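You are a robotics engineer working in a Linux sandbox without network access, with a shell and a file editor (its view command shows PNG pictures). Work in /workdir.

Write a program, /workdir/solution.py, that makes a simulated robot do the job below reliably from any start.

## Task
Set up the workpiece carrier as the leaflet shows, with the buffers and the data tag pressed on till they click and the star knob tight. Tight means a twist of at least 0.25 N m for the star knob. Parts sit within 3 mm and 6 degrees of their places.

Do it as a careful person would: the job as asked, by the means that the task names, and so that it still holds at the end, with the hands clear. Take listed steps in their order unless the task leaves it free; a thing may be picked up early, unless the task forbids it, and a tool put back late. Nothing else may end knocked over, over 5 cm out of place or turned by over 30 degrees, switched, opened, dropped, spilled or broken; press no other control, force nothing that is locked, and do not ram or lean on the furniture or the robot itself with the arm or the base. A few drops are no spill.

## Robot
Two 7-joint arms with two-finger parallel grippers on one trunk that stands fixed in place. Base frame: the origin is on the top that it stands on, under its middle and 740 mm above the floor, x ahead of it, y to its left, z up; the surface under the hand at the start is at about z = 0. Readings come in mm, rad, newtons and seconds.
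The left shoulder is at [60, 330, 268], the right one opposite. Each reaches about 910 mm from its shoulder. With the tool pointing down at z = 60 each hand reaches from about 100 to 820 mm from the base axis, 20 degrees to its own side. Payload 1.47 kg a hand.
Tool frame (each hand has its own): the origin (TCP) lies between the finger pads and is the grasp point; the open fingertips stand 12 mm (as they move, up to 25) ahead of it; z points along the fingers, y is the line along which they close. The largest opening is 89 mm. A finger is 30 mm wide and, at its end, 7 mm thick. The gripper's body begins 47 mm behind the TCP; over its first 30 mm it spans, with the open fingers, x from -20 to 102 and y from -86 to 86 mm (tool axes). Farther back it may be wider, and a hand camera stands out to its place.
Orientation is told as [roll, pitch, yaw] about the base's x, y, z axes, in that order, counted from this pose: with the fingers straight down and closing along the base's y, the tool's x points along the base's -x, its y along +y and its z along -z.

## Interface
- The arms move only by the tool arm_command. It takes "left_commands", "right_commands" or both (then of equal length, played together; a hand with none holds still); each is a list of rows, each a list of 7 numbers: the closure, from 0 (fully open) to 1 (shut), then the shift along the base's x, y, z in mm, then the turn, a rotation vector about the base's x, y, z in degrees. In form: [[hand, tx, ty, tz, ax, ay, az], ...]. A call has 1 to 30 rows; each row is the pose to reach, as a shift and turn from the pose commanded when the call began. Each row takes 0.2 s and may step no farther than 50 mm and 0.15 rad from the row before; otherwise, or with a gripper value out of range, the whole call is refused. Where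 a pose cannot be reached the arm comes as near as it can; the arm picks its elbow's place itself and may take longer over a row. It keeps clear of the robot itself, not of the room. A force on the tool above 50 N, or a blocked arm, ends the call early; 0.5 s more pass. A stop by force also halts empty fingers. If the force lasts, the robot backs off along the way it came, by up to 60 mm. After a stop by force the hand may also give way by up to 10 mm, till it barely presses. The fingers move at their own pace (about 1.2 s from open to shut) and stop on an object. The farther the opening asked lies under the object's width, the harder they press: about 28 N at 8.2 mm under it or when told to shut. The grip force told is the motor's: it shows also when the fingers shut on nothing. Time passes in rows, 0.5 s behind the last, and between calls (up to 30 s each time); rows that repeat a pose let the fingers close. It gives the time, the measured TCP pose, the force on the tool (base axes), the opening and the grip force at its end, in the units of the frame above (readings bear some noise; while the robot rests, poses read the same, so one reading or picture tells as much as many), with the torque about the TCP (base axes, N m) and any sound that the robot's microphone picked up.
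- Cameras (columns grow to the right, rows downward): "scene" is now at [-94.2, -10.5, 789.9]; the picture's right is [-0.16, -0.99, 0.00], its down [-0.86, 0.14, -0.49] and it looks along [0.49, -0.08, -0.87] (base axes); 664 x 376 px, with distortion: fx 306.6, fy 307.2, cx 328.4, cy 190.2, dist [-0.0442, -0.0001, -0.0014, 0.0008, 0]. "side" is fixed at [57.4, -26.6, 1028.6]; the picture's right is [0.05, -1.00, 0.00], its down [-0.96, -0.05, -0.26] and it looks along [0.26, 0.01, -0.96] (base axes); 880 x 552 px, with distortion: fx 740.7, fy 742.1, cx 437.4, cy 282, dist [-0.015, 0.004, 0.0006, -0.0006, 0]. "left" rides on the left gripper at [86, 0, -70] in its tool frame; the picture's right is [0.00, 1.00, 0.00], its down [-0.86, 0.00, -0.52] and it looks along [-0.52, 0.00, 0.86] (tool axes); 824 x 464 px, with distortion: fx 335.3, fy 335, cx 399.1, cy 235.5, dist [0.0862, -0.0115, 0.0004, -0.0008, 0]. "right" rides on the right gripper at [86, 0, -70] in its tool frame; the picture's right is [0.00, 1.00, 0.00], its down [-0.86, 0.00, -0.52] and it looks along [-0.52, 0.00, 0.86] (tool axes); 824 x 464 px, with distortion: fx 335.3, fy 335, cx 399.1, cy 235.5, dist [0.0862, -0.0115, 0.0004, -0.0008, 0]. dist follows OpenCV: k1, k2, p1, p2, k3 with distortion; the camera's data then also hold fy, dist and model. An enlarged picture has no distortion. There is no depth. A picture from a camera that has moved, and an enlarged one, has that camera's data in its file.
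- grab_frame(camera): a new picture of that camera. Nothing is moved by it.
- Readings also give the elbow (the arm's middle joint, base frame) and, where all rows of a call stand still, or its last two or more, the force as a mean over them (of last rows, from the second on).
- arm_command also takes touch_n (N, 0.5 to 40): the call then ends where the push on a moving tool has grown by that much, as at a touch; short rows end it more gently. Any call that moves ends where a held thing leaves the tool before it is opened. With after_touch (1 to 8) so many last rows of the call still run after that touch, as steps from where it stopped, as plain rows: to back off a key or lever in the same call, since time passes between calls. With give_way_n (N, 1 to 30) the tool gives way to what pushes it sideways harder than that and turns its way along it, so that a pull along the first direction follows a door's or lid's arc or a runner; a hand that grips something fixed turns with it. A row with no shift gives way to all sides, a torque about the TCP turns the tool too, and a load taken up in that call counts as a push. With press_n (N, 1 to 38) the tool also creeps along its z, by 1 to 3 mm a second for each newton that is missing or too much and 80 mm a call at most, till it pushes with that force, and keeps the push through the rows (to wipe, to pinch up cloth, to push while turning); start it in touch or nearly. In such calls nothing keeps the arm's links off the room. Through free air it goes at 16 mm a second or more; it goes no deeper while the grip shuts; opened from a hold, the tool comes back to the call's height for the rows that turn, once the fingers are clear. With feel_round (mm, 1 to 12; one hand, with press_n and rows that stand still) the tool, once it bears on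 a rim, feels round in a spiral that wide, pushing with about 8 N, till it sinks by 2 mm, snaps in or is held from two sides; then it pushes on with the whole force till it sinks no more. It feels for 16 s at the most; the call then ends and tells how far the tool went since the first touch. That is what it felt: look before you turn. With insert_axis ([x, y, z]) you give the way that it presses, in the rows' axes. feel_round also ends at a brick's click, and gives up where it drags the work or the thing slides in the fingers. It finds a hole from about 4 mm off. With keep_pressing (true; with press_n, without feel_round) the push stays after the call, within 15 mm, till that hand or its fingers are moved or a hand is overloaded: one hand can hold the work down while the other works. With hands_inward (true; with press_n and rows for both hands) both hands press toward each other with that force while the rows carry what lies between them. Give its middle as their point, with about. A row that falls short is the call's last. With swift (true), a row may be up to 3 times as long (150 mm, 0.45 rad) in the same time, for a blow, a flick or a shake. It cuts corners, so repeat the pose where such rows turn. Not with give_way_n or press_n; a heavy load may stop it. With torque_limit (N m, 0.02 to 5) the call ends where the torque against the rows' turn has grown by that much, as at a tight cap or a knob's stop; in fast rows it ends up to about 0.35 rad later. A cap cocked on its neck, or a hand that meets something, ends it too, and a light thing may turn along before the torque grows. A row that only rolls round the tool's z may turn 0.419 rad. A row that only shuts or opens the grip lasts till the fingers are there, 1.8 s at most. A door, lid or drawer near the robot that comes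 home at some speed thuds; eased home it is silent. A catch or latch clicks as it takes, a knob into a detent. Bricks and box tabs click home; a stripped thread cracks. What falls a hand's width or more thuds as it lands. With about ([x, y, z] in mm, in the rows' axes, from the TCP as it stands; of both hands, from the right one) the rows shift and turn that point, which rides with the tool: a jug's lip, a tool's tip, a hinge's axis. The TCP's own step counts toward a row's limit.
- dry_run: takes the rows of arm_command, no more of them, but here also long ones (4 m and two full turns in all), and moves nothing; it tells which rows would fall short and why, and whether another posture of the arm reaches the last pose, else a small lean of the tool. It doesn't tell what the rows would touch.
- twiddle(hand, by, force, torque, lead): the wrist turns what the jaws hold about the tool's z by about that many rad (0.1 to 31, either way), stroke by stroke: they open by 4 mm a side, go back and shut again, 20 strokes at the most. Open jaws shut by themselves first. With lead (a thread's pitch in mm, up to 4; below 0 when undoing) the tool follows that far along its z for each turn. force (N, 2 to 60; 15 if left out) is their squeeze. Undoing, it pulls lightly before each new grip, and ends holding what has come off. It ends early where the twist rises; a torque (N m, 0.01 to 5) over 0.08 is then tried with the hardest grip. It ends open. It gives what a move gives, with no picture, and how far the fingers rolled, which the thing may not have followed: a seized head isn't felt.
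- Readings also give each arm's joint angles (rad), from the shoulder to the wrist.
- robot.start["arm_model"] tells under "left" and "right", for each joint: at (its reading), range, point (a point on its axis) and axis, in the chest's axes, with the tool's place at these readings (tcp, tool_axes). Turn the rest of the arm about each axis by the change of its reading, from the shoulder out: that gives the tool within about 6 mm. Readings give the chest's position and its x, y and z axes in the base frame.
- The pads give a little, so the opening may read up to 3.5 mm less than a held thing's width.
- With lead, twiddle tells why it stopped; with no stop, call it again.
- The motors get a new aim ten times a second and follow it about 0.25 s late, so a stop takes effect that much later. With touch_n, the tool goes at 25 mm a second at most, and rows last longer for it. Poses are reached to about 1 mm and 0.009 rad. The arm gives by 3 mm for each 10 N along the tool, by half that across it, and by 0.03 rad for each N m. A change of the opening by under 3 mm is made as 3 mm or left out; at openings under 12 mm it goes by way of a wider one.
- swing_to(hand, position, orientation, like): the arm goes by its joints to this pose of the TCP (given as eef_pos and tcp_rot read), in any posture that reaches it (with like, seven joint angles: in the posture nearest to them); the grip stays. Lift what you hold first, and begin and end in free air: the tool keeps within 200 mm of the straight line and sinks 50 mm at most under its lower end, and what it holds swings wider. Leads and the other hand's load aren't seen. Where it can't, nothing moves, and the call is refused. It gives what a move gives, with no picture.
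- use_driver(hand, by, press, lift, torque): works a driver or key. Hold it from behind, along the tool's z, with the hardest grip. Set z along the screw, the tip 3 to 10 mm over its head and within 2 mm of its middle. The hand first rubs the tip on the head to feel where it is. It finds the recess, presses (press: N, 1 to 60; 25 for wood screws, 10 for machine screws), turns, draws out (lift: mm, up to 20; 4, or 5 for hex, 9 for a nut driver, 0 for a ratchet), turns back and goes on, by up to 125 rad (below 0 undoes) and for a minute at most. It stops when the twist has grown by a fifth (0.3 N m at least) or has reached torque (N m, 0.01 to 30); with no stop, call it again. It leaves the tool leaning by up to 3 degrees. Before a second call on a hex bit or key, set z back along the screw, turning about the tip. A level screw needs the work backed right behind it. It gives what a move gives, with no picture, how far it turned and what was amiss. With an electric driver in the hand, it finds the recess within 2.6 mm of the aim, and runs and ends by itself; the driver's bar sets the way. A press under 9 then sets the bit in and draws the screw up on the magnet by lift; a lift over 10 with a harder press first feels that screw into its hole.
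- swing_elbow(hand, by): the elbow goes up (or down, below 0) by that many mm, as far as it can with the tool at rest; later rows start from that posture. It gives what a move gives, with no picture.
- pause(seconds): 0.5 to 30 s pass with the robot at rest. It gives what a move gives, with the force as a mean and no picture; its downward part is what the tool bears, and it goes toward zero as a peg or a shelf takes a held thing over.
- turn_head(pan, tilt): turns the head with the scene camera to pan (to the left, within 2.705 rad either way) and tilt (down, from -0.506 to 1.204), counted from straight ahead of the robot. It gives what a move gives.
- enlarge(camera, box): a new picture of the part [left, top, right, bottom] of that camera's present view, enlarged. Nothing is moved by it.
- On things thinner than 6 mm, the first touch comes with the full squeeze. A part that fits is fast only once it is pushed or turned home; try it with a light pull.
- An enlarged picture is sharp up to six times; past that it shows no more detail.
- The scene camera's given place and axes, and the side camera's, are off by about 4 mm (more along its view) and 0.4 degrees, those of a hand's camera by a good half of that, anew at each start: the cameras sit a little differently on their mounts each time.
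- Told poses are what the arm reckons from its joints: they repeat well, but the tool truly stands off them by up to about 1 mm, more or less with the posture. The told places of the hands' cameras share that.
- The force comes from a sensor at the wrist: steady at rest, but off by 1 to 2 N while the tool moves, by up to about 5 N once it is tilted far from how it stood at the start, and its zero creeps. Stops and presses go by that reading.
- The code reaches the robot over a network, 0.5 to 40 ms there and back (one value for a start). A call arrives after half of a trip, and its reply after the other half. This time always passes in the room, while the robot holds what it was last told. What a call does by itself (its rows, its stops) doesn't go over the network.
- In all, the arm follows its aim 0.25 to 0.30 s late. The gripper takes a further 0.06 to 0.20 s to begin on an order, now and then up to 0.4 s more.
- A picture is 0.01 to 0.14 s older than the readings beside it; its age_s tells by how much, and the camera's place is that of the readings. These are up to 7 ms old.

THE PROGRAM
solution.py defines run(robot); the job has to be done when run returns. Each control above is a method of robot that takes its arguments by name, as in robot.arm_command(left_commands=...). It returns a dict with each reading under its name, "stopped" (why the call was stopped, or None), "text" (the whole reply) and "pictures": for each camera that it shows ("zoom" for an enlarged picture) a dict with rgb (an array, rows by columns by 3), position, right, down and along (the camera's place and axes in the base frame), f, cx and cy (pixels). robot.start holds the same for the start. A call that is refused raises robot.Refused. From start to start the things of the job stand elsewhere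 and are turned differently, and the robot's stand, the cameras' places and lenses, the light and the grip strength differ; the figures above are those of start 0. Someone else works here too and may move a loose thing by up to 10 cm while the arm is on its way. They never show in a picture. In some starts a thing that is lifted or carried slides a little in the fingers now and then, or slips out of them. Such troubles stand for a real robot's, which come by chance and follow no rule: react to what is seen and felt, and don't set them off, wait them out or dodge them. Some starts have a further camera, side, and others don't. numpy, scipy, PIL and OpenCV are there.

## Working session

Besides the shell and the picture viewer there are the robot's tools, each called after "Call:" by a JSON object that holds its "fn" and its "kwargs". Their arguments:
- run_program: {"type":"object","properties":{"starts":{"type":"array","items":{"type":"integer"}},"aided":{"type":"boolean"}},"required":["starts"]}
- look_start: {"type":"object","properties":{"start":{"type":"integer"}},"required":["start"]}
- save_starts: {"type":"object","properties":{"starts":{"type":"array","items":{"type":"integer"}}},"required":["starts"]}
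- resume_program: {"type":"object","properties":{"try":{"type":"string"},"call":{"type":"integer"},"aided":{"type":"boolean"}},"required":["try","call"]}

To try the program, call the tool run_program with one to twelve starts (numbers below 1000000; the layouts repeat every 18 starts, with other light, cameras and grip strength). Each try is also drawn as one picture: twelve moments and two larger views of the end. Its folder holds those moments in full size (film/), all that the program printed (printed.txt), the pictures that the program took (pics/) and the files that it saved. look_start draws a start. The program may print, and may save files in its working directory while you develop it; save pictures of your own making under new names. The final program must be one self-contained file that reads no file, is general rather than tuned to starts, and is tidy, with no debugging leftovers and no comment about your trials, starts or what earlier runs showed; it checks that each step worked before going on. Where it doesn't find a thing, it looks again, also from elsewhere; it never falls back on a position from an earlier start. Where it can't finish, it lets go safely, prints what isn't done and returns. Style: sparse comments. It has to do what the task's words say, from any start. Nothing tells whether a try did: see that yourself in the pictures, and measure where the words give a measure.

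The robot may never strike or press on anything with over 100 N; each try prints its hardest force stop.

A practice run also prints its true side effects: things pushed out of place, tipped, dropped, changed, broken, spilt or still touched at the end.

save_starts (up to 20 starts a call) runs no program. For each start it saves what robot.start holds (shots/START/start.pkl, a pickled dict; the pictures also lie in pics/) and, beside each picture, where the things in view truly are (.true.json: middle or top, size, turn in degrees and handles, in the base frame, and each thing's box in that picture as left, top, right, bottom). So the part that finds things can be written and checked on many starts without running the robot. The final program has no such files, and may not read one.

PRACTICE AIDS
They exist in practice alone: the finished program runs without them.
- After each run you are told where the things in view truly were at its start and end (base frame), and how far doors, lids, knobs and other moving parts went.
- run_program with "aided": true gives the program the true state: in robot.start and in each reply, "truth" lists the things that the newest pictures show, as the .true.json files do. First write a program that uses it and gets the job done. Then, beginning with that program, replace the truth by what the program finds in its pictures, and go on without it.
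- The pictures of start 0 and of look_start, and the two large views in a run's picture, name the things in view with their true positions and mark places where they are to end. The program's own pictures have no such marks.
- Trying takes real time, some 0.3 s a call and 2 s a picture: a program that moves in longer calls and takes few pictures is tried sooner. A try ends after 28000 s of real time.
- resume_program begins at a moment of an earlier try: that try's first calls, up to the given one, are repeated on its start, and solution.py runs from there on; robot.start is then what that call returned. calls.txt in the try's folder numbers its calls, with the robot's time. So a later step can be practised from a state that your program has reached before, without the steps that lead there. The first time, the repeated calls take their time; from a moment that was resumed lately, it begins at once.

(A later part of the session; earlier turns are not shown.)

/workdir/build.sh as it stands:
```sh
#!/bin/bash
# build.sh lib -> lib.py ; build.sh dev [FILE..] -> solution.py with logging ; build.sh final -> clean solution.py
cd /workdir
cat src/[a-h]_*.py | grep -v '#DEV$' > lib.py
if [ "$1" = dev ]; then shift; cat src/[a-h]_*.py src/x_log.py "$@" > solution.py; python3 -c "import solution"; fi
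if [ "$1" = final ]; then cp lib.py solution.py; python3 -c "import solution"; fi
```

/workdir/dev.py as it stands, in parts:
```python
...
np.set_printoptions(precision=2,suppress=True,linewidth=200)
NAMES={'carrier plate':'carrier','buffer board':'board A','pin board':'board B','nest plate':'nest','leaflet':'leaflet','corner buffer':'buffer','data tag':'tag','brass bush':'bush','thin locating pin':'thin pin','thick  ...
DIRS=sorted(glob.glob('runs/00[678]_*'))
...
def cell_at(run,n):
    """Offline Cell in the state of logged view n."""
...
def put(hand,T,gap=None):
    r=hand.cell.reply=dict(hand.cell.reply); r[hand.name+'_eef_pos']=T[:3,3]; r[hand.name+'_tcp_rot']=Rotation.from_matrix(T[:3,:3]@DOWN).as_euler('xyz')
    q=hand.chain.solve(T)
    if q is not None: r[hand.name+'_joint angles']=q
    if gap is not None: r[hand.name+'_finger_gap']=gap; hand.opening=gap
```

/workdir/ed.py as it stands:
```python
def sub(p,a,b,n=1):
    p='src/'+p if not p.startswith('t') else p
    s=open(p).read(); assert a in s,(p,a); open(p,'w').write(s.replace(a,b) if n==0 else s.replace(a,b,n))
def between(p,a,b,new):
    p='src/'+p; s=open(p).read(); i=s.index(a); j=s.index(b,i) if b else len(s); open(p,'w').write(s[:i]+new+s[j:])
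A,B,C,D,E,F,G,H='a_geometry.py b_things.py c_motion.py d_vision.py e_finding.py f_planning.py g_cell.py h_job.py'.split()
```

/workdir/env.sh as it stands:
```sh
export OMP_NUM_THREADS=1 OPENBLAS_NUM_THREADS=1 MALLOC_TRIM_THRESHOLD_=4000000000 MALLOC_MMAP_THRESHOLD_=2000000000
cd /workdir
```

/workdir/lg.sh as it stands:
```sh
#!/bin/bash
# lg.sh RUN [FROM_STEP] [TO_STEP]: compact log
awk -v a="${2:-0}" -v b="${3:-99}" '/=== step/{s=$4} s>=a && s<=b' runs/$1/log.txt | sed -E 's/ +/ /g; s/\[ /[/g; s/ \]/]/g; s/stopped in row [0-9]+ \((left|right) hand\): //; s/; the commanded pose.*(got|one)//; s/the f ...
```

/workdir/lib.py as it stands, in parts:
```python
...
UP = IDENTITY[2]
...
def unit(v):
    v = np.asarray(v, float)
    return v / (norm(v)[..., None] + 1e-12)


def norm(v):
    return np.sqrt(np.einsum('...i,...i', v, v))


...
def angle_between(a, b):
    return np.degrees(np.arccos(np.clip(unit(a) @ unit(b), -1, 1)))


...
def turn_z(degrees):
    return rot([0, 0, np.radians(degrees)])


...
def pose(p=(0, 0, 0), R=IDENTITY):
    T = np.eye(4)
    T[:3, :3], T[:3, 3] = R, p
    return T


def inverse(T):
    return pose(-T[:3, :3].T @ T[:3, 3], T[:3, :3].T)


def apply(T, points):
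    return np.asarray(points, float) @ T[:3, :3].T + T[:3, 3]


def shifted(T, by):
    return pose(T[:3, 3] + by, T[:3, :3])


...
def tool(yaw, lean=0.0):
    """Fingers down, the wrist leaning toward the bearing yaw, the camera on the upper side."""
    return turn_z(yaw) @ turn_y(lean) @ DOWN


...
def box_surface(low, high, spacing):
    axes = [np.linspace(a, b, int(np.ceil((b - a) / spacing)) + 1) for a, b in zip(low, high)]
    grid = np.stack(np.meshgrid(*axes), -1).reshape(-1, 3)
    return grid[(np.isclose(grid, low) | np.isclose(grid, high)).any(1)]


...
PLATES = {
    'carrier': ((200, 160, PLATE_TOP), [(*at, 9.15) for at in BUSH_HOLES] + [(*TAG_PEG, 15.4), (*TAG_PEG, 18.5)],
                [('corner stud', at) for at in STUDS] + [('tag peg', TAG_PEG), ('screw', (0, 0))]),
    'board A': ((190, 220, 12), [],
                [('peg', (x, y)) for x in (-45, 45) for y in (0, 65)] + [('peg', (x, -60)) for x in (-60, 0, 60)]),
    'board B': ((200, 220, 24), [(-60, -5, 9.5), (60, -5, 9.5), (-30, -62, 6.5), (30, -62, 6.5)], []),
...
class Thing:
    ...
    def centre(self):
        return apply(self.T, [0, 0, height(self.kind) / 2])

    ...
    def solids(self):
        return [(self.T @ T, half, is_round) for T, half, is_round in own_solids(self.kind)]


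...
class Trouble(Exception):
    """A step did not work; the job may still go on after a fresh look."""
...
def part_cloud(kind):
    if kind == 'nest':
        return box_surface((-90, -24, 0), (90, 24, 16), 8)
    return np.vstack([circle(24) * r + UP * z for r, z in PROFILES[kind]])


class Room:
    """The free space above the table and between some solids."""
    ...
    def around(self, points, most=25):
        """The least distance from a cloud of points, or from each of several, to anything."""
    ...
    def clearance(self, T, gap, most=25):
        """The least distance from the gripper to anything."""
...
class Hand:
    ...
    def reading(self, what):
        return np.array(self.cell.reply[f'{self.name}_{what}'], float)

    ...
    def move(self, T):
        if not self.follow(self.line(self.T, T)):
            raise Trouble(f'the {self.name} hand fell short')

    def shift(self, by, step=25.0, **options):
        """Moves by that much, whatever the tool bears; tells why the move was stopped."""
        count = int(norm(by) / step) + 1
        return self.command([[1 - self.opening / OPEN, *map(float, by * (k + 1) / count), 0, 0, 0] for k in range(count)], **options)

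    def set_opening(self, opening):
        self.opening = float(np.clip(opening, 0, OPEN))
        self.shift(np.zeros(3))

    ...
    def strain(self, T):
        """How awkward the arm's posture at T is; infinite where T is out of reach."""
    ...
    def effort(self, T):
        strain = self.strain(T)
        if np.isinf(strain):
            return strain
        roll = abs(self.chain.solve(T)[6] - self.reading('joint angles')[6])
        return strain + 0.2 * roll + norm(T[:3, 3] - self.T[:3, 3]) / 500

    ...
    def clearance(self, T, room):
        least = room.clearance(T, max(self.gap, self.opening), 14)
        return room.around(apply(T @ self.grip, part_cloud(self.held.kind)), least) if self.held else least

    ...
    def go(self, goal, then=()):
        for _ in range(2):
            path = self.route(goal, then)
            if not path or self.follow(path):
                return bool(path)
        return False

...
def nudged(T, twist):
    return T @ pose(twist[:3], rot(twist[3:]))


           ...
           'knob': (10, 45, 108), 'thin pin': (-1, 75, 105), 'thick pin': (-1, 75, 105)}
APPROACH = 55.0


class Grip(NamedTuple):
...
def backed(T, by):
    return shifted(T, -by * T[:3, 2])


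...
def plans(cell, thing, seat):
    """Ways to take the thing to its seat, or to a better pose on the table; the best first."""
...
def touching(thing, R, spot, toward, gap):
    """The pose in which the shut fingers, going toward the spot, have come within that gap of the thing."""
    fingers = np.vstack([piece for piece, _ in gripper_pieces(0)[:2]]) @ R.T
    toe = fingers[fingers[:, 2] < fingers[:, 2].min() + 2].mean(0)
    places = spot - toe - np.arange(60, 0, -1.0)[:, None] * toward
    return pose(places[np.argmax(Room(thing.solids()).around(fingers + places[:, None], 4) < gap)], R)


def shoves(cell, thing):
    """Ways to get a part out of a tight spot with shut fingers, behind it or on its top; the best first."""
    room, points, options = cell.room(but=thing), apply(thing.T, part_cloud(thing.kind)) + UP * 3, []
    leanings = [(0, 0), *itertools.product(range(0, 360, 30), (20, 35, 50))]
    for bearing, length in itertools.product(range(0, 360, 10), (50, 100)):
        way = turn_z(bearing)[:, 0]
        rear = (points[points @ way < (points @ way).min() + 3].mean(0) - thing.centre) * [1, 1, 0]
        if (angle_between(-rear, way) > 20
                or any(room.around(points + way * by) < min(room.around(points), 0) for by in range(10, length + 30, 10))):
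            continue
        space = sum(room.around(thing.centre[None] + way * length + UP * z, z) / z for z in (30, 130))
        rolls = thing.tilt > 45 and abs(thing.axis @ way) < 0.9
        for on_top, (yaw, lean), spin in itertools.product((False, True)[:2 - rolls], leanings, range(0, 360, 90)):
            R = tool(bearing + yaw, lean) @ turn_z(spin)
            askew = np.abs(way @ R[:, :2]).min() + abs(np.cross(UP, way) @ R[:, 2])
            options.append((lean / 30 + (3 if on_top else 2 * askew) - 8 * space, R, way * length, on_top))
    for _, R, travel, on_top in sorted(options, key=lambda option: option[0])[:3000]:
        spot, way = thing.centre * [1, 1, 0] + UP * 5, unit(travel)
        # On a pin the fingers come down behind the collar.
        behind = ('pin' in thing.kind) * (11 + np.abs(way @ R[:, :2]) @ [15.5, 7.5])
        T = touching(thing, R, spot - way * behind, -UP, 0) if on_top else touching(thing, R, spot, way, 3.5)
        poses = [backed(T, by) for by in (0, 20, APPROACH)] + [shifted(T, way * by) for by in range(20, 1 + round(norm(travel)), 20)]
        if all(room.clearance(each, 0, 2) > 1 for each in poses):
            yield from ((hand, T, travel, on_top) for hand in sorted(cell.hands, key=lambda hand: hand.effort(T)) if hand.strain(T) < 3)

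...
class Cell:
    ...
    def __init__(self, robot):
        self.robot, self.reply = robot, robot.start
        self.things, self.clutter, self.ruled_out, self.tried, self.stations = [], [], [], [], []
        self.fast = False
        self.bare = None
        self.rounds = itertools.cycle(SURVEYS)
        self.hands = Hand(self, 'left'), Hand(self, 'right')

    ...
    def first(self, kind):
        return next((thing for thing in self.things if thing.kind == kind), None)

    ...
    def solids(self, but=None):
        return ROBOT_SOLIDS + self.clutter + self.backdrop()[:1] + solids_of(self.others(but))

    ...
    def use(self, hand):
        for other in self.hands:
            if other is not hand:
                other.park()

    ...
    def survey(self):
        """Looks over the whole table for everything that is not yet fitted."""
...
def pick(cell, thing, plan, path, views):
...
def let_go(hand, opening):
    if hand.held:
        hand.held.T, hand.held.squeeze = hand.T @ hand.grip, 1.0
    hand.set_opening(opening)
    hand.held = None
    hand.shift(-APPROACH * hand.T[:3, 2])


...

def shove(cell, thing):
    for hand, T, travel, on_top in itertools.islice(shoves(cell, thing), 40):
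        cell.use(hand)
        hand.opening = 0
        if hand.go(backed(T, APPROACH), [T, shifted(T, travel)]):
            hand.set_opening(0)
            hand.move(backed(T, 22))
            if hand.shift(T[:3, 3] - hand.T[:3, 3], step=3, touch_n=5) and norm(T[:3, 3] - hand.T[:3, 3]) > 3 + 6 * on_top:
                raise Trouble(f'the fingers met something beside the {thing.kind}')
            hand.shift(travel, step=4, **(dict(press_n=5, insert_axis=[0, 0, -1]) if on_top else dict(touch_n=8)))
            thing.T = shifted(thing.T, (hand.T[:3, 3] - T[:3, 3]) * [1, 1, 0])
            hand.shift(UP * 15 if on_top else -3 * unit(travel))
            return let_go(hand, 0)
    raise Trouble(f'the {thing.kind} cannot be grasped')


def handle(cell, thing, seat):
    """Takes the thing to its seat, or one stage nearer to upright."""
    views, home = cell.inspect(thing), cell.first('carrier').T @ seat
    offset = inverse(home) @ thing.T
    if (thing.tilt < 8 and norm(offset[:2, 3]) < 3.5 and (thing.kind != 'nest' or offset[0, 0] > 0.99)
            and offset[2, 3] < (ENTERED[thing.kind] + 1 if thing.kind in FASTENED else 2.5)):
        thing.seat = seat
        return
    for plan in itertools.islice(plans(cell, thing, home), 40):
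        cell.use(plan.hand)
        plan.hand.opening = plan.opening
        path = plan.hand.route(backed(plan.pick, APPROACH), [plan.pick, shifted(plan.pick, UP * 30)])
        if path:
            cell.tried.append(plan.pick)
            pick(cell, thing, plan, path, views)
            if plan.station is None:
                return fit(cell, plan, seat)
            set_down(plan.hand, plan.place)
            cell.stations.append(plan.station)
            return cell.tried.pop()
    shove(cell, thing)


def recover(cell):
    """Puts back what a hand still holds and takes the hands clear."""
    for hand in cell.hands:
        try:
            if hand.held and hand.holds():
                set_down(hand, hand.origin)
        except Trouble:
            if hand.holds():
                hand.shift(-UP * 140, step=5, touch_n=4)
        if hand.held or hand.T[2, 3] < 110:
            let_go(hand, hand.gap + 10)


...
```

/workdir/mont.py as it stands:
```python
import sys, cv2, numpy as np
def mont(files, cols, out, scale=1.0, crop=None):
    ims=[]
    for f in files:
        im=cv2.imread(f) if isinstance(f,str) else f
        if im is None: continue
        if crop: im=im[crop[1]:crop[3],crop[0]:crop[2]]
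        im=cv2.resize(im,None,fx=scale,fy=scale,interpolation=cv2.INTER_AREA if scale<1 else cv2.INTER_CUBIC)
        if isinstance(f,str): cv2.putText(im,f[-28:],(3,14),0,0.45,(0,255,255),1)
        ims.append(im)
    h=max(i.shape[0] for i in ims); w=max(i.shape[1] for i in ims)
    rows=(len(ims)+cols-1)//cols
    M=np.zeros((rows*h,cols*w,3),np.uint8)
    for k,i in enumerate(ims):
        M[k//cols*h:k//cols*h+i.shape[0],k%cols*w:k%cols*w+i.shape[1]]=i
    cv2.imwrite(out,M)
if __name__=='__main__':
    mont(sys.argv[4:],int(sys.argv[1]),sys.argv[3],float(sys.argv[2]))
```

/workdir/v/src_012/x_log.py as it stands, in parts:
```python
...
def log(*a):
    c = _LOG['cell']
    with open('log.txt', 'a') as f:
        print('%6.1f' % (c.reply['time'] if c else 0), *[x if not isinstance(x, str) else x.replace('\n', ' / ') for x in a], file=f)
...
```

View /workdir/v/m.png

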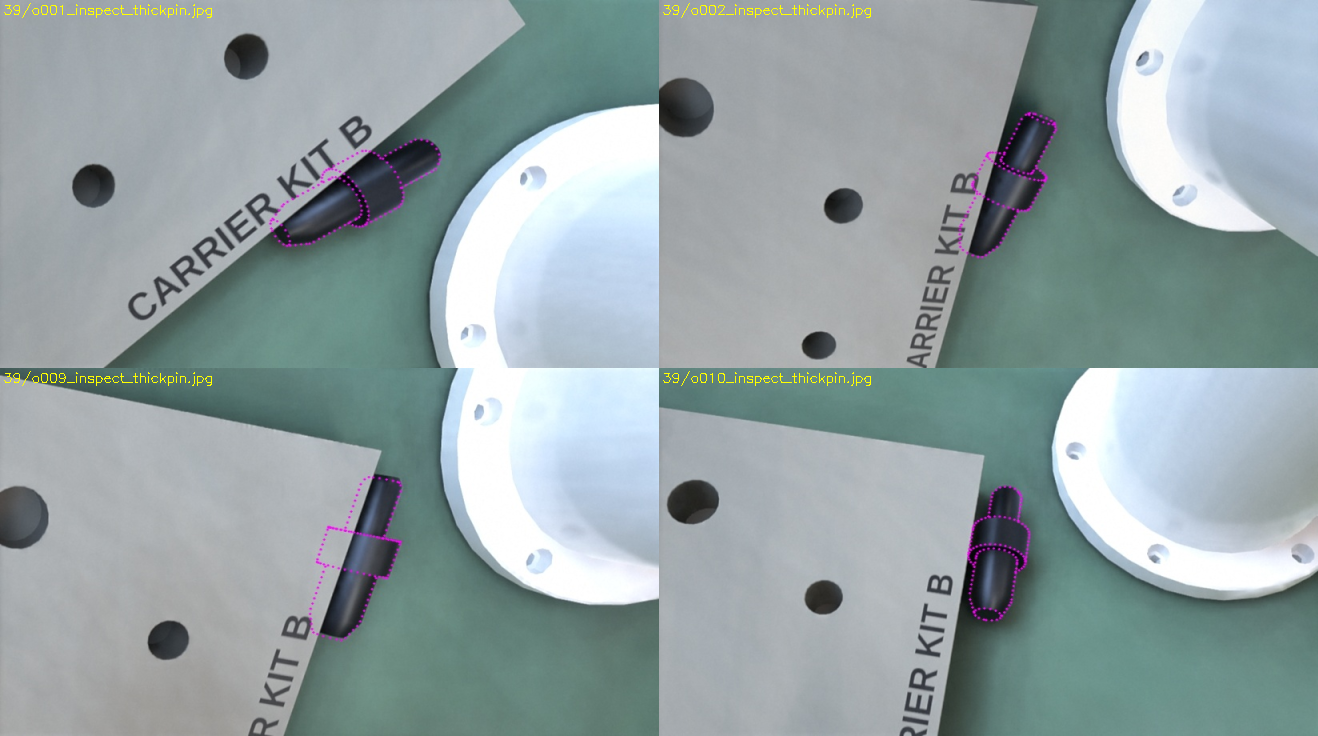

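```bash
cd /workdir && . ./env.sh && python3 - <<'E'
from ed import *
between(F,'def shoves(cell, thing):',None,'''def part_shoves(thing, room):
    """Pushes that take a part out of a tight spot: their cost, where the fingers aim and how far they go."""
    points = apply(thing.T, part_cloud(thing.kind)) + UP * 3
    for bearing, length in itertools.product(range(0, 360, 10), (50, 100)):
        way = turn_z(bearing)[:, 0]
        rear = (points[points @ way < (points @ way).min() + 3].mean(0) - thing.centre) * [1, 1, 0]
        if (angle_between(-rear, way) <= 20
                and all(room.around(points + way * by) >= min(room.around(points), 0) for by in range(10, length + 30, 10))):
            space = sum(room.around(thing.centre[None] + way * length + UP * z, z) / z for z in (30, 130))
            yield -8 * space, thing.centre * [1, 1, 0] + UP * 5, way * length


def board_shoves(board, thing, others):
    """Pushes that slide a board a little away from a part that lies against its side."""
    half, local = np.array(PLATES[board.kind][0]) / 2, apply(inverse(board.T), thing.centre)
    side = np.argmax(np.abs(local[:2]) - half[:2])
    way, along = -np.sign(local[side]) * board.T[:3, side], board.T[:3, 1 - side]
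    ahead = apply(board.T, box_surface(-half * [1, 1, 0] + UP * 5, half * [1, 1, 0] + UP * 5, 10)) + way * NUDGE
    if 0 < abs(local[side]) - half[side] < 25 and Room(others).around(ahead) > 0:
        for offset in range(-60, 61, 15):
            yield abs(offset) / 20, board.T[:3, 3] - way * half[side] + along * offset + UP * 5, way * NUDGE


def shoves(cell, thing):
    """Ways to make room round a part with shut fingers, by pushing it or else a board; the best first."""
    leanings = [(0, 0), *itertools.product(range(0, 360, 30), (20, 35, 50))]
    boards = [board for board in cell.things if 'board' in board.kind and board.kind not in cell.nudged]
    for pushed in [thing, *boards]:
        room, options = cell.room(but=pushed), []
        for cost, spot, travel in part_shoves(thing, room) if pushed is thing else board_shoves(pushed, thing, cell.solids(but=pushed)):
            way = unit(travel)
            for (yaw, lean), spin in itertools.product(leanings, range(0, 360, 90)):
                R = tool(np.degrees(np.arctan2(way[1], way[0])) + yaw, lean) @ turn_z(spin)
                askew = np.abs(way @ R[:, :2]).min() + abs(np.cross(UP, way) @ R[:, 2])
                options.append((cost + lean / 30 + 2 * askew, R, spot, travel))
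        for _, R, spot, travel in sorted(options, key=lambda option: option[0])[:2000]:
            T = touching(pushed, R, spot, unit(travel), 3.5)
            poses = [backed(T, by) for by in (0, 20, APPROACH)] + [shifted(T, travel * k / 5) for k in range(1, 6)]
            if all(room.clearance(each, 0, 2) > 1 for each in poses):
                yield from ((hand, pushed, T, travel) for hand in sorted(cell.hands, key=lambda hand: hand.effort(T)) if hand.strain(T) < 3)
''')
sub(F,'APPROACH = 55.0\n','APPROACH = 55.0\nNUDGE = 26.0\n')
between(H,'def shove(cell, thing):','def handle(','''def shove(cell, thing):
    for hand, pushed, T, travel in itertools.islice(shoves(cell, thing), 60):
        cell.use(hand)
        hand.opening = 0
        log('shove', hand.name, pushed.kind, T[:3, 3], T[:3, 2], travel) #DEV
        if hand.go(backed(T, APPROACH), [T, shifted(T, travel)]):
            hand.set_opening(0)
            hand.move(backed(T, 22))
            if hand.shift(T[:3, 3] - hand.T[:3, 3], step=3, touch_n=5) and norm(T[:3, 3] - hand.T[:3, 3]) > 3:
                raise Trouble(f'the fingers met something beside the {thing.kind}')
            hand.shift(travel, step=3, touch_n=8 if pushed is thing else 25)
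            log('  shoved', hand.T[:3, 3] - T[:3, 3], cell.reply['stopped'], hand.reading('wrist_force')) #DEV
            pushed.T = shifted(pushed.T, (hand.T[:3, 3] - T[:3, 3]) * [1, 1, 0])
            hand.shift(-3 * unit(travel))
            let_go(hand, 0)
            if pushed is not thing:
                cell.nudged.append(pushed.kind)
                cell.survey()
            return
    raise Trouble(f'the {thing.kind} cannot be grasped')


''')
sub(G,"self.things, self.clutter, self.ruled_out, self.tried, self.stations = [], [], [], [], []","self.things, self.clutter, self.ruled_out, self.tried, self.stations, self.nudged = [], [], [], [], [], []")
sub(H,'''        if hand.held or hand.T[2, 3] < 110:
            let_go(hand, hand.gap + 10)
''','''        if hand.held or hand.T[2, 3] < 110:
            let_go(hand, hand.gap + 10)
''')
E
./build.sh lib
cat > t20.py <<'E'
from dev import *
c=cell_at('012_start39',64); t=c.first('thick pin'); print(t.centre,t.axis)
for h in c.hands: put(h,pose([300,470*h.side,340],tool(180+30*h.side)),40)
t0=time.time()
for h,p,T,tr in itertools.islice(shoves(c,t),8): print(round(time.time()-t0,1),h.name,p.kind,T[:3,3],T[:3,2],T[:3,0],tr,round(h.effort(T),1),round(c.room(p).clearance(T,0),1))
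b=c.first('board B'); b.T=shifted(b.T,unit(tr)*22); n=c.first('nest'); n.T=shifted(n.T,unit(tr)*22)
for p in itertools.islice(plans(c,t,c.first('carrier').T@pose((36,0,11))),6): print(round(time.time()-t0,1),p.hand.name,p.cost,p.grip.lean,p.grip.width,p.station is None,p.pick[:3,3],p.pick[:3,2])
E
timeout 500 python3 t20.py
```

```text
[ 153.54 -283.69   12.05] [ 0.27  0.96 -0.01]
8.3 left board B [ 153.58 -233.     32.72] [-0.34  0.03 -0.94] [-0.94  0.07  0.34] [25.92 -2.06  0.  ] 2.0 4.3
8.3 left board B [ 158.03 -233.36   30.01] [-0.34  0.03 -0.94] [0.08 1.   0.  ] [25.92 -2.06  0.  ] 2.1 4.4
8.4 left board B [ 153.58 -233.     32.72] [-0.34  0.03 -0.94] [ 0.94 -0.07 -0.34] [25.92 -2.06  0.  ] 1.8 4.3
8.4 left board B [ 158.03 -233.36   30.01] [-0.34  0.03 -0.94] [-0.08 -1.    0.  ] [25.92 -2.06  0.  ] 1.7 4.4
8.5 left board B [ 153.32 -232.98   34.01] [-0.57  0.05 -0.82] [-0.82  0.06  0.57] [25.92 -2.06  0.  ] 2.0 5.0
8.5 left board B [ 156.86 -233.27   29.43] [-0.57  0.05 -0.82] [0.08 1.   0.  ] [25.92 -2.06  0.  ] 2.0 5.0
8.5 right board B [ 156.86 -233.27   29.43] [-0.57  0.05 -0.82] [0.08 1.   0.  ] [25.92 -2.06  0.  ] 2.8 5.0
8.5 left board B [ 153.32 -232.98   34.01] [-0.57  0.05 -0.82] [ 0.82 -0.06 -0.57] [25.92 -2.06  0.  ] 1.7 5.0
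10.7 right 10.402005462009635 -40 15.7 True [ 159.97 -256.28   31.79] [-0.17 -0.75 -0.63]
10.7 right 10.755755540920802 -40 15.7 True [ 159.11 -258.68   34.88] [-0.17 -0.75 -0.63]
10.9 right 11.818671754620702 -30 15.7 True [ 157.99 -254.43   32.07] [-0.08 -0.88 -0.46]
13.5 left 12.598640002065524 -40 15.7 True [ 159.97 -256.28   31.79] [-0.17 -0.75 -0.63]
13.6 right 12.868606493655822 -30 15.7 True [ 157.88 -255.54   31.49] [-0.08 -0.88 -0.46]
13.6 left 12.964283441787181 -40 15.7 True [ 159.11 -258.68   34.88] [-0.17 -0.75 -0.63]
```

```bash
cd /workdir && . ./env.sh && python3 resume.py 012_start39 8 11
```

```text
489.9 [['299', '489.9', 's', 'arm_command'], ['300', '489.9', 's', 'enlarge']]
```

Call:
{"fn": "resume_program", "kwargs": {"try": "012_start39", "call": 299}}

```text
start 39: the program ran to its end; ended at 924 s after 157 calls; force stops 0; side effects: none; picture: runs/016_start39/film.png
truly, at the start (base frame, mm): carrier plate middle [259.0, 15.0, 39.0], turned -97.0 degrees; brass bush middle [107.0, -197.0, 12.0], turned -19.0 degrees; thin locating pin middle [265.0, -123.0, 27.0], turned 160.0 degrees; brass bush middle [269.0, -318.0, 22.0], turned -95.0 degrees; thick locating pin middle [153.0, -286.0, 11.0], turned -16.0 degrees; nest plate middle [343.0, -264.0, 38.0], turned -95.0 degrees; thick washer middle [233.0, 297.0, 16.0], turned -7.0 degrees; corner buffer middle [373.0, 349.0, 22.0], turned 16.0 degrees; corner buffer middle [393.0, 227.0, 22.0], turned 157.0 degrees; corner buffer middle [306.0, 308.0, 22.0], turned 84.0 degrees; corner buffer middle [296.0, 218.0, 22.0], turned 84.0 degrees; star knob middle [250.0, 361.0, 26.0], turned -16.0 degrees; data tag middle [307.0, 168.0, 19.0], turned -170.0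 degrees; leaflet middle [535.0, 20.0, 133.0], turned -90.0 degrees; buffer board middle [301.0, 263.0, 9.0], turned -96.0 degrees; pin board middle [278.0, -259.0, 15.0], turned -95.0 degrees
truly, at the end (base frame, mm): carrier plate middle [252.0, 7.0, 39.0], turned -98.0 degrees; brass bush middle [247.0, -29.0, 17.0], turned -150.0 degrees; thin locating pin middle [256.0, 42.0, 37.0], turned -173.0 degrees; brass bush middle [257.0, 42.0, 18.0], turned 1.0 degrees; thick locating pin middle [247.0, -29.0, 37.0], turned -6.0 degrees; nest plate middle [251.0, 7.0, 49.0], turned -98.0 degrees; thick washer middle [251.0, 6.0, 61.0], turned -31.0 degrees; corner buffer middle [177.0, -68.0, 30.0], turned -74.0 degrees; corner buffer middle [199.0, 98.0, 30.0], turned 83.0 degrees; corner buffer middle [326.0, 81.0, 30.0], turned 92.0 degrees; corner buffer middle [304.0, -85.0, 30.0], turned 43.0 degrees; star knob middle [252.0, 7.0, 79.0], turned -107.0 degrees; data tag middle [195.0, 14.0, 27.0], turned 158.0 degrees; leaflet middle [535.0, 20.0, 133.0], turned -90.0 degrees; buffer board middle [301.0, 263.0, 9.0], turned -96.0 degrees; pin board middle [300.0, -261.0, 15.0], turned -95.0 degrees
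```

```bash
cd /workdir && . ./env.sh && W=200 ./lg.sh 016_start39 | head -70; ./build.sh dev
```

```text
 490.9 === step 8 thick pin
 495.6 inspect thick pin [154.09 -284.3 11.49] [1, 2] [('thick pin', 90, 72), ('thick pin', 90, 71), ('thick pin', 94, 37), ('thick pin', 94, 36)] [153.28 -283.5 11.73]
 506.6 elbow right [-109. -524. 418.] [-166. -369. 457.] [-154. -420. 455.]
 510.3 elbow right [-104. -480. 466.] [-63. -258. 529.] [-89. -311. 525.]
 510.3 shove left board B [153.58 -233. 32.72] [-0.34 0.03 -0.94] [25.92 -2.06 0.]
 511.5 elbow left [-110. 391. 504.] [-65. 257. 528.] [-89. 305. 525.]
 525.9 shoved [25.02 -2.3 0.88] None [-2.5 0.2 2.2]
 543.9 elbow left [93. 480. 523.] [-18. 392. 548.] [29. 439. 543.]
 594.5 elbow right [-125. -246. 485.] [-61. -396. 532.] [-79. -362. 529.]
 596.1 inspect thick pin [154.12 -283.26 11.3] [7, 8] [('thick pin', 90, 100), ('thick pin', 90, 99), ('thick pin', 90, 28), ('thick pin', 93, 23)] [152.87 -283.28 11.14]
 596.1 plan right 9.77 b -30 w 15.7 10 final [-0.19 -0.85 -0.49] [255. -45. 67.] [-0.19 0.46 -0.87]
 609.5 pregrasp 9 0.82 220 [0.2 -0.98 -1.29]
 612.2 down [-0.1 0.07 0.19] False [153. -283.22 11.25] 90
 613.6 shut 15.9 15.7 [-1.4 0.6 -0.1]
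 617.0 elbow right [301. -369. 439.] [105. -245. 550.] [153. -269. 544.]
 630.1 in hand 0.67 [0.67 0.62 0.49 0.39 0.4 0.63 0.31] [-0.38 -0.58 2.43] 0.3
 630.1 carrier 10 0.85 309 [-0.65 0.41 0.57] -0.1
 636.0 lower [0.64 0.52 -0.18] False
 638.3 carrier 11 0.83 338 [0.33 0.2 0.78] 0.08
 638.3 seat thick pin 0.74 [0.07 0.06 -0.29] 0.1
 638.3 === step 9 nest
 643.4 elbow right [-83. -296. 527.] [-12. -390. 551.] [-43. -351. 546.]
 645.6 inspect nest [363.9 -265.8 38.67] [12, 13] [('nest', 1, 89), ('nest', 1, 89), ('nest', 1, 89), ('nest', 1, 65)] [363.38 -265.89 38.65]
 645.6 plan right 2.32 b 0 w 48 10 final [0. 0. -1.] [252. 10. 66.] [0. 0. -1.]
 650.1 pregrasp 14 0.9 384 [0.83 -0.01 -0.]
 652.7 down [-0.28 -0.26 -0.07] False [363.62 -265.86 38.63] 0
 653.9 shut 48.1 48 [-0.8 0.8 0.5]
 658.4 in hand 0.86 [0.86 0.79 0.28 0.26 0.31 0.79 0.24] [-0.5 0.23 0.46] 0.8
 658.4 carrier 15 0.81 166 [0.76 -0.98 -0.36] 0.05
 666.2 lower [-0.65 0.16 0.43] False
 668.2 carrier 16 0.83 322 [-0.12 0.77 0.49] 0.02
 668.2 seat nest 0.88 [-0.32 0.13 0.38] 0.1
 668.2 === step 10 washer
 673.5 elbow right [-103. -350. 516.] [-64. -257. 528.] [-93. -317. 523.]
 677.8 inspect washer [233.04 297.47 16.45] [17, 18] [('washer', 1, 87), ('washer', 1, 87), ('washer', 1, 87), ('washer', 1, 87)] [233.19 297.65 18.39]
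 682.3 elbow left [-164. 298. 461.] [41. 379. 561.] [6. 369. 558.]
 686.6 elbow left [-86. 532. 431.] [-64. 257. 528.] [-89. 307. 525.]
 686.6 plan right 7.59 b 0 w 31.4 10 final [0. 0. -1.] [253. 10. 83.] [0. 0. -1.]
 692.1 pregrasp 19 0.68 204 [0.58 1.22 -0.91]
 695.5 down [0.66 -0.63 0.53] False [233.16 297.67 18.34] 0
 696.7 shut 31.8 31.4 [-0.1 0.8 0.2]
 702.3 in hand 0.84 [0.84 0.77 0.23 0.77 0.77 0.76 0.24] [0.92 -0.51 1.77] 0.3
 702.3 carrier 20 0.77 217 [-0.27 -0.46 0.26] -0.06
 708.5 lower [0.47 0.19 0.91] True
 710.5 carrier 21 0.72 277 [-0.01 0.19 0.33] 0.07
 710.5 seat washer 0.7 [0.18 -0.07 0.52] 0.1
 710.5 === step 11 knob
 721.4 inspect knob [249.67 361.55 26.63] [22, 23] [('knob', 1, 83), ('knob', 1, 83), ('knob', 1, 83), ('knob', 9, 34)] [249.75 361.08 27.69]
 727.6 elbow left [-217. 338. 377.] [56. 302. 564.] [-1. 309. 559.]
 732.8 elbow left [10. 165. 511.] [-67. 257. 527.] [-24. 198. 521.]
 732.8 plan right 7.52 b 0 w 38.5 10 final [0. 0. -1.] [252. 10. 104.] [0. 0. -1.]
 739.0 pregrasp 24 0.9 156 [0.47 0.97 -1.34]
 743.1 down [0.85 0.3 0.72] False [249.75 361. 27.69] 0
 744.4 shut 40.7 38.5 [-0.1 0.7 0.2]
 749.2 in hand 0.83 [0.83 0.76 0.71 0.76 0.72 0.75 0.35] [0.37 -0.39 0.9] 0.3
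 749.2 carrier 25 0.74 239 [0.26 -0.65 0.18] -0.11
 753.0 lower [-0.44 -0.55 8.] True
 819.9 twiddle [251.6 7.5 108.9] None
 884.9 twiddle [251.4 7.4 107.6] None
 921.5 twiddle [252. 6.6 106.8] the twist at the wrist rose to the torque asked for
 923.6 carrier 26 0.81 260 [-0.99 -1.61 0.02] 0.15
 923.6 seat knob 0.83 [0.16 -0.09 -0.31] 0.1
```

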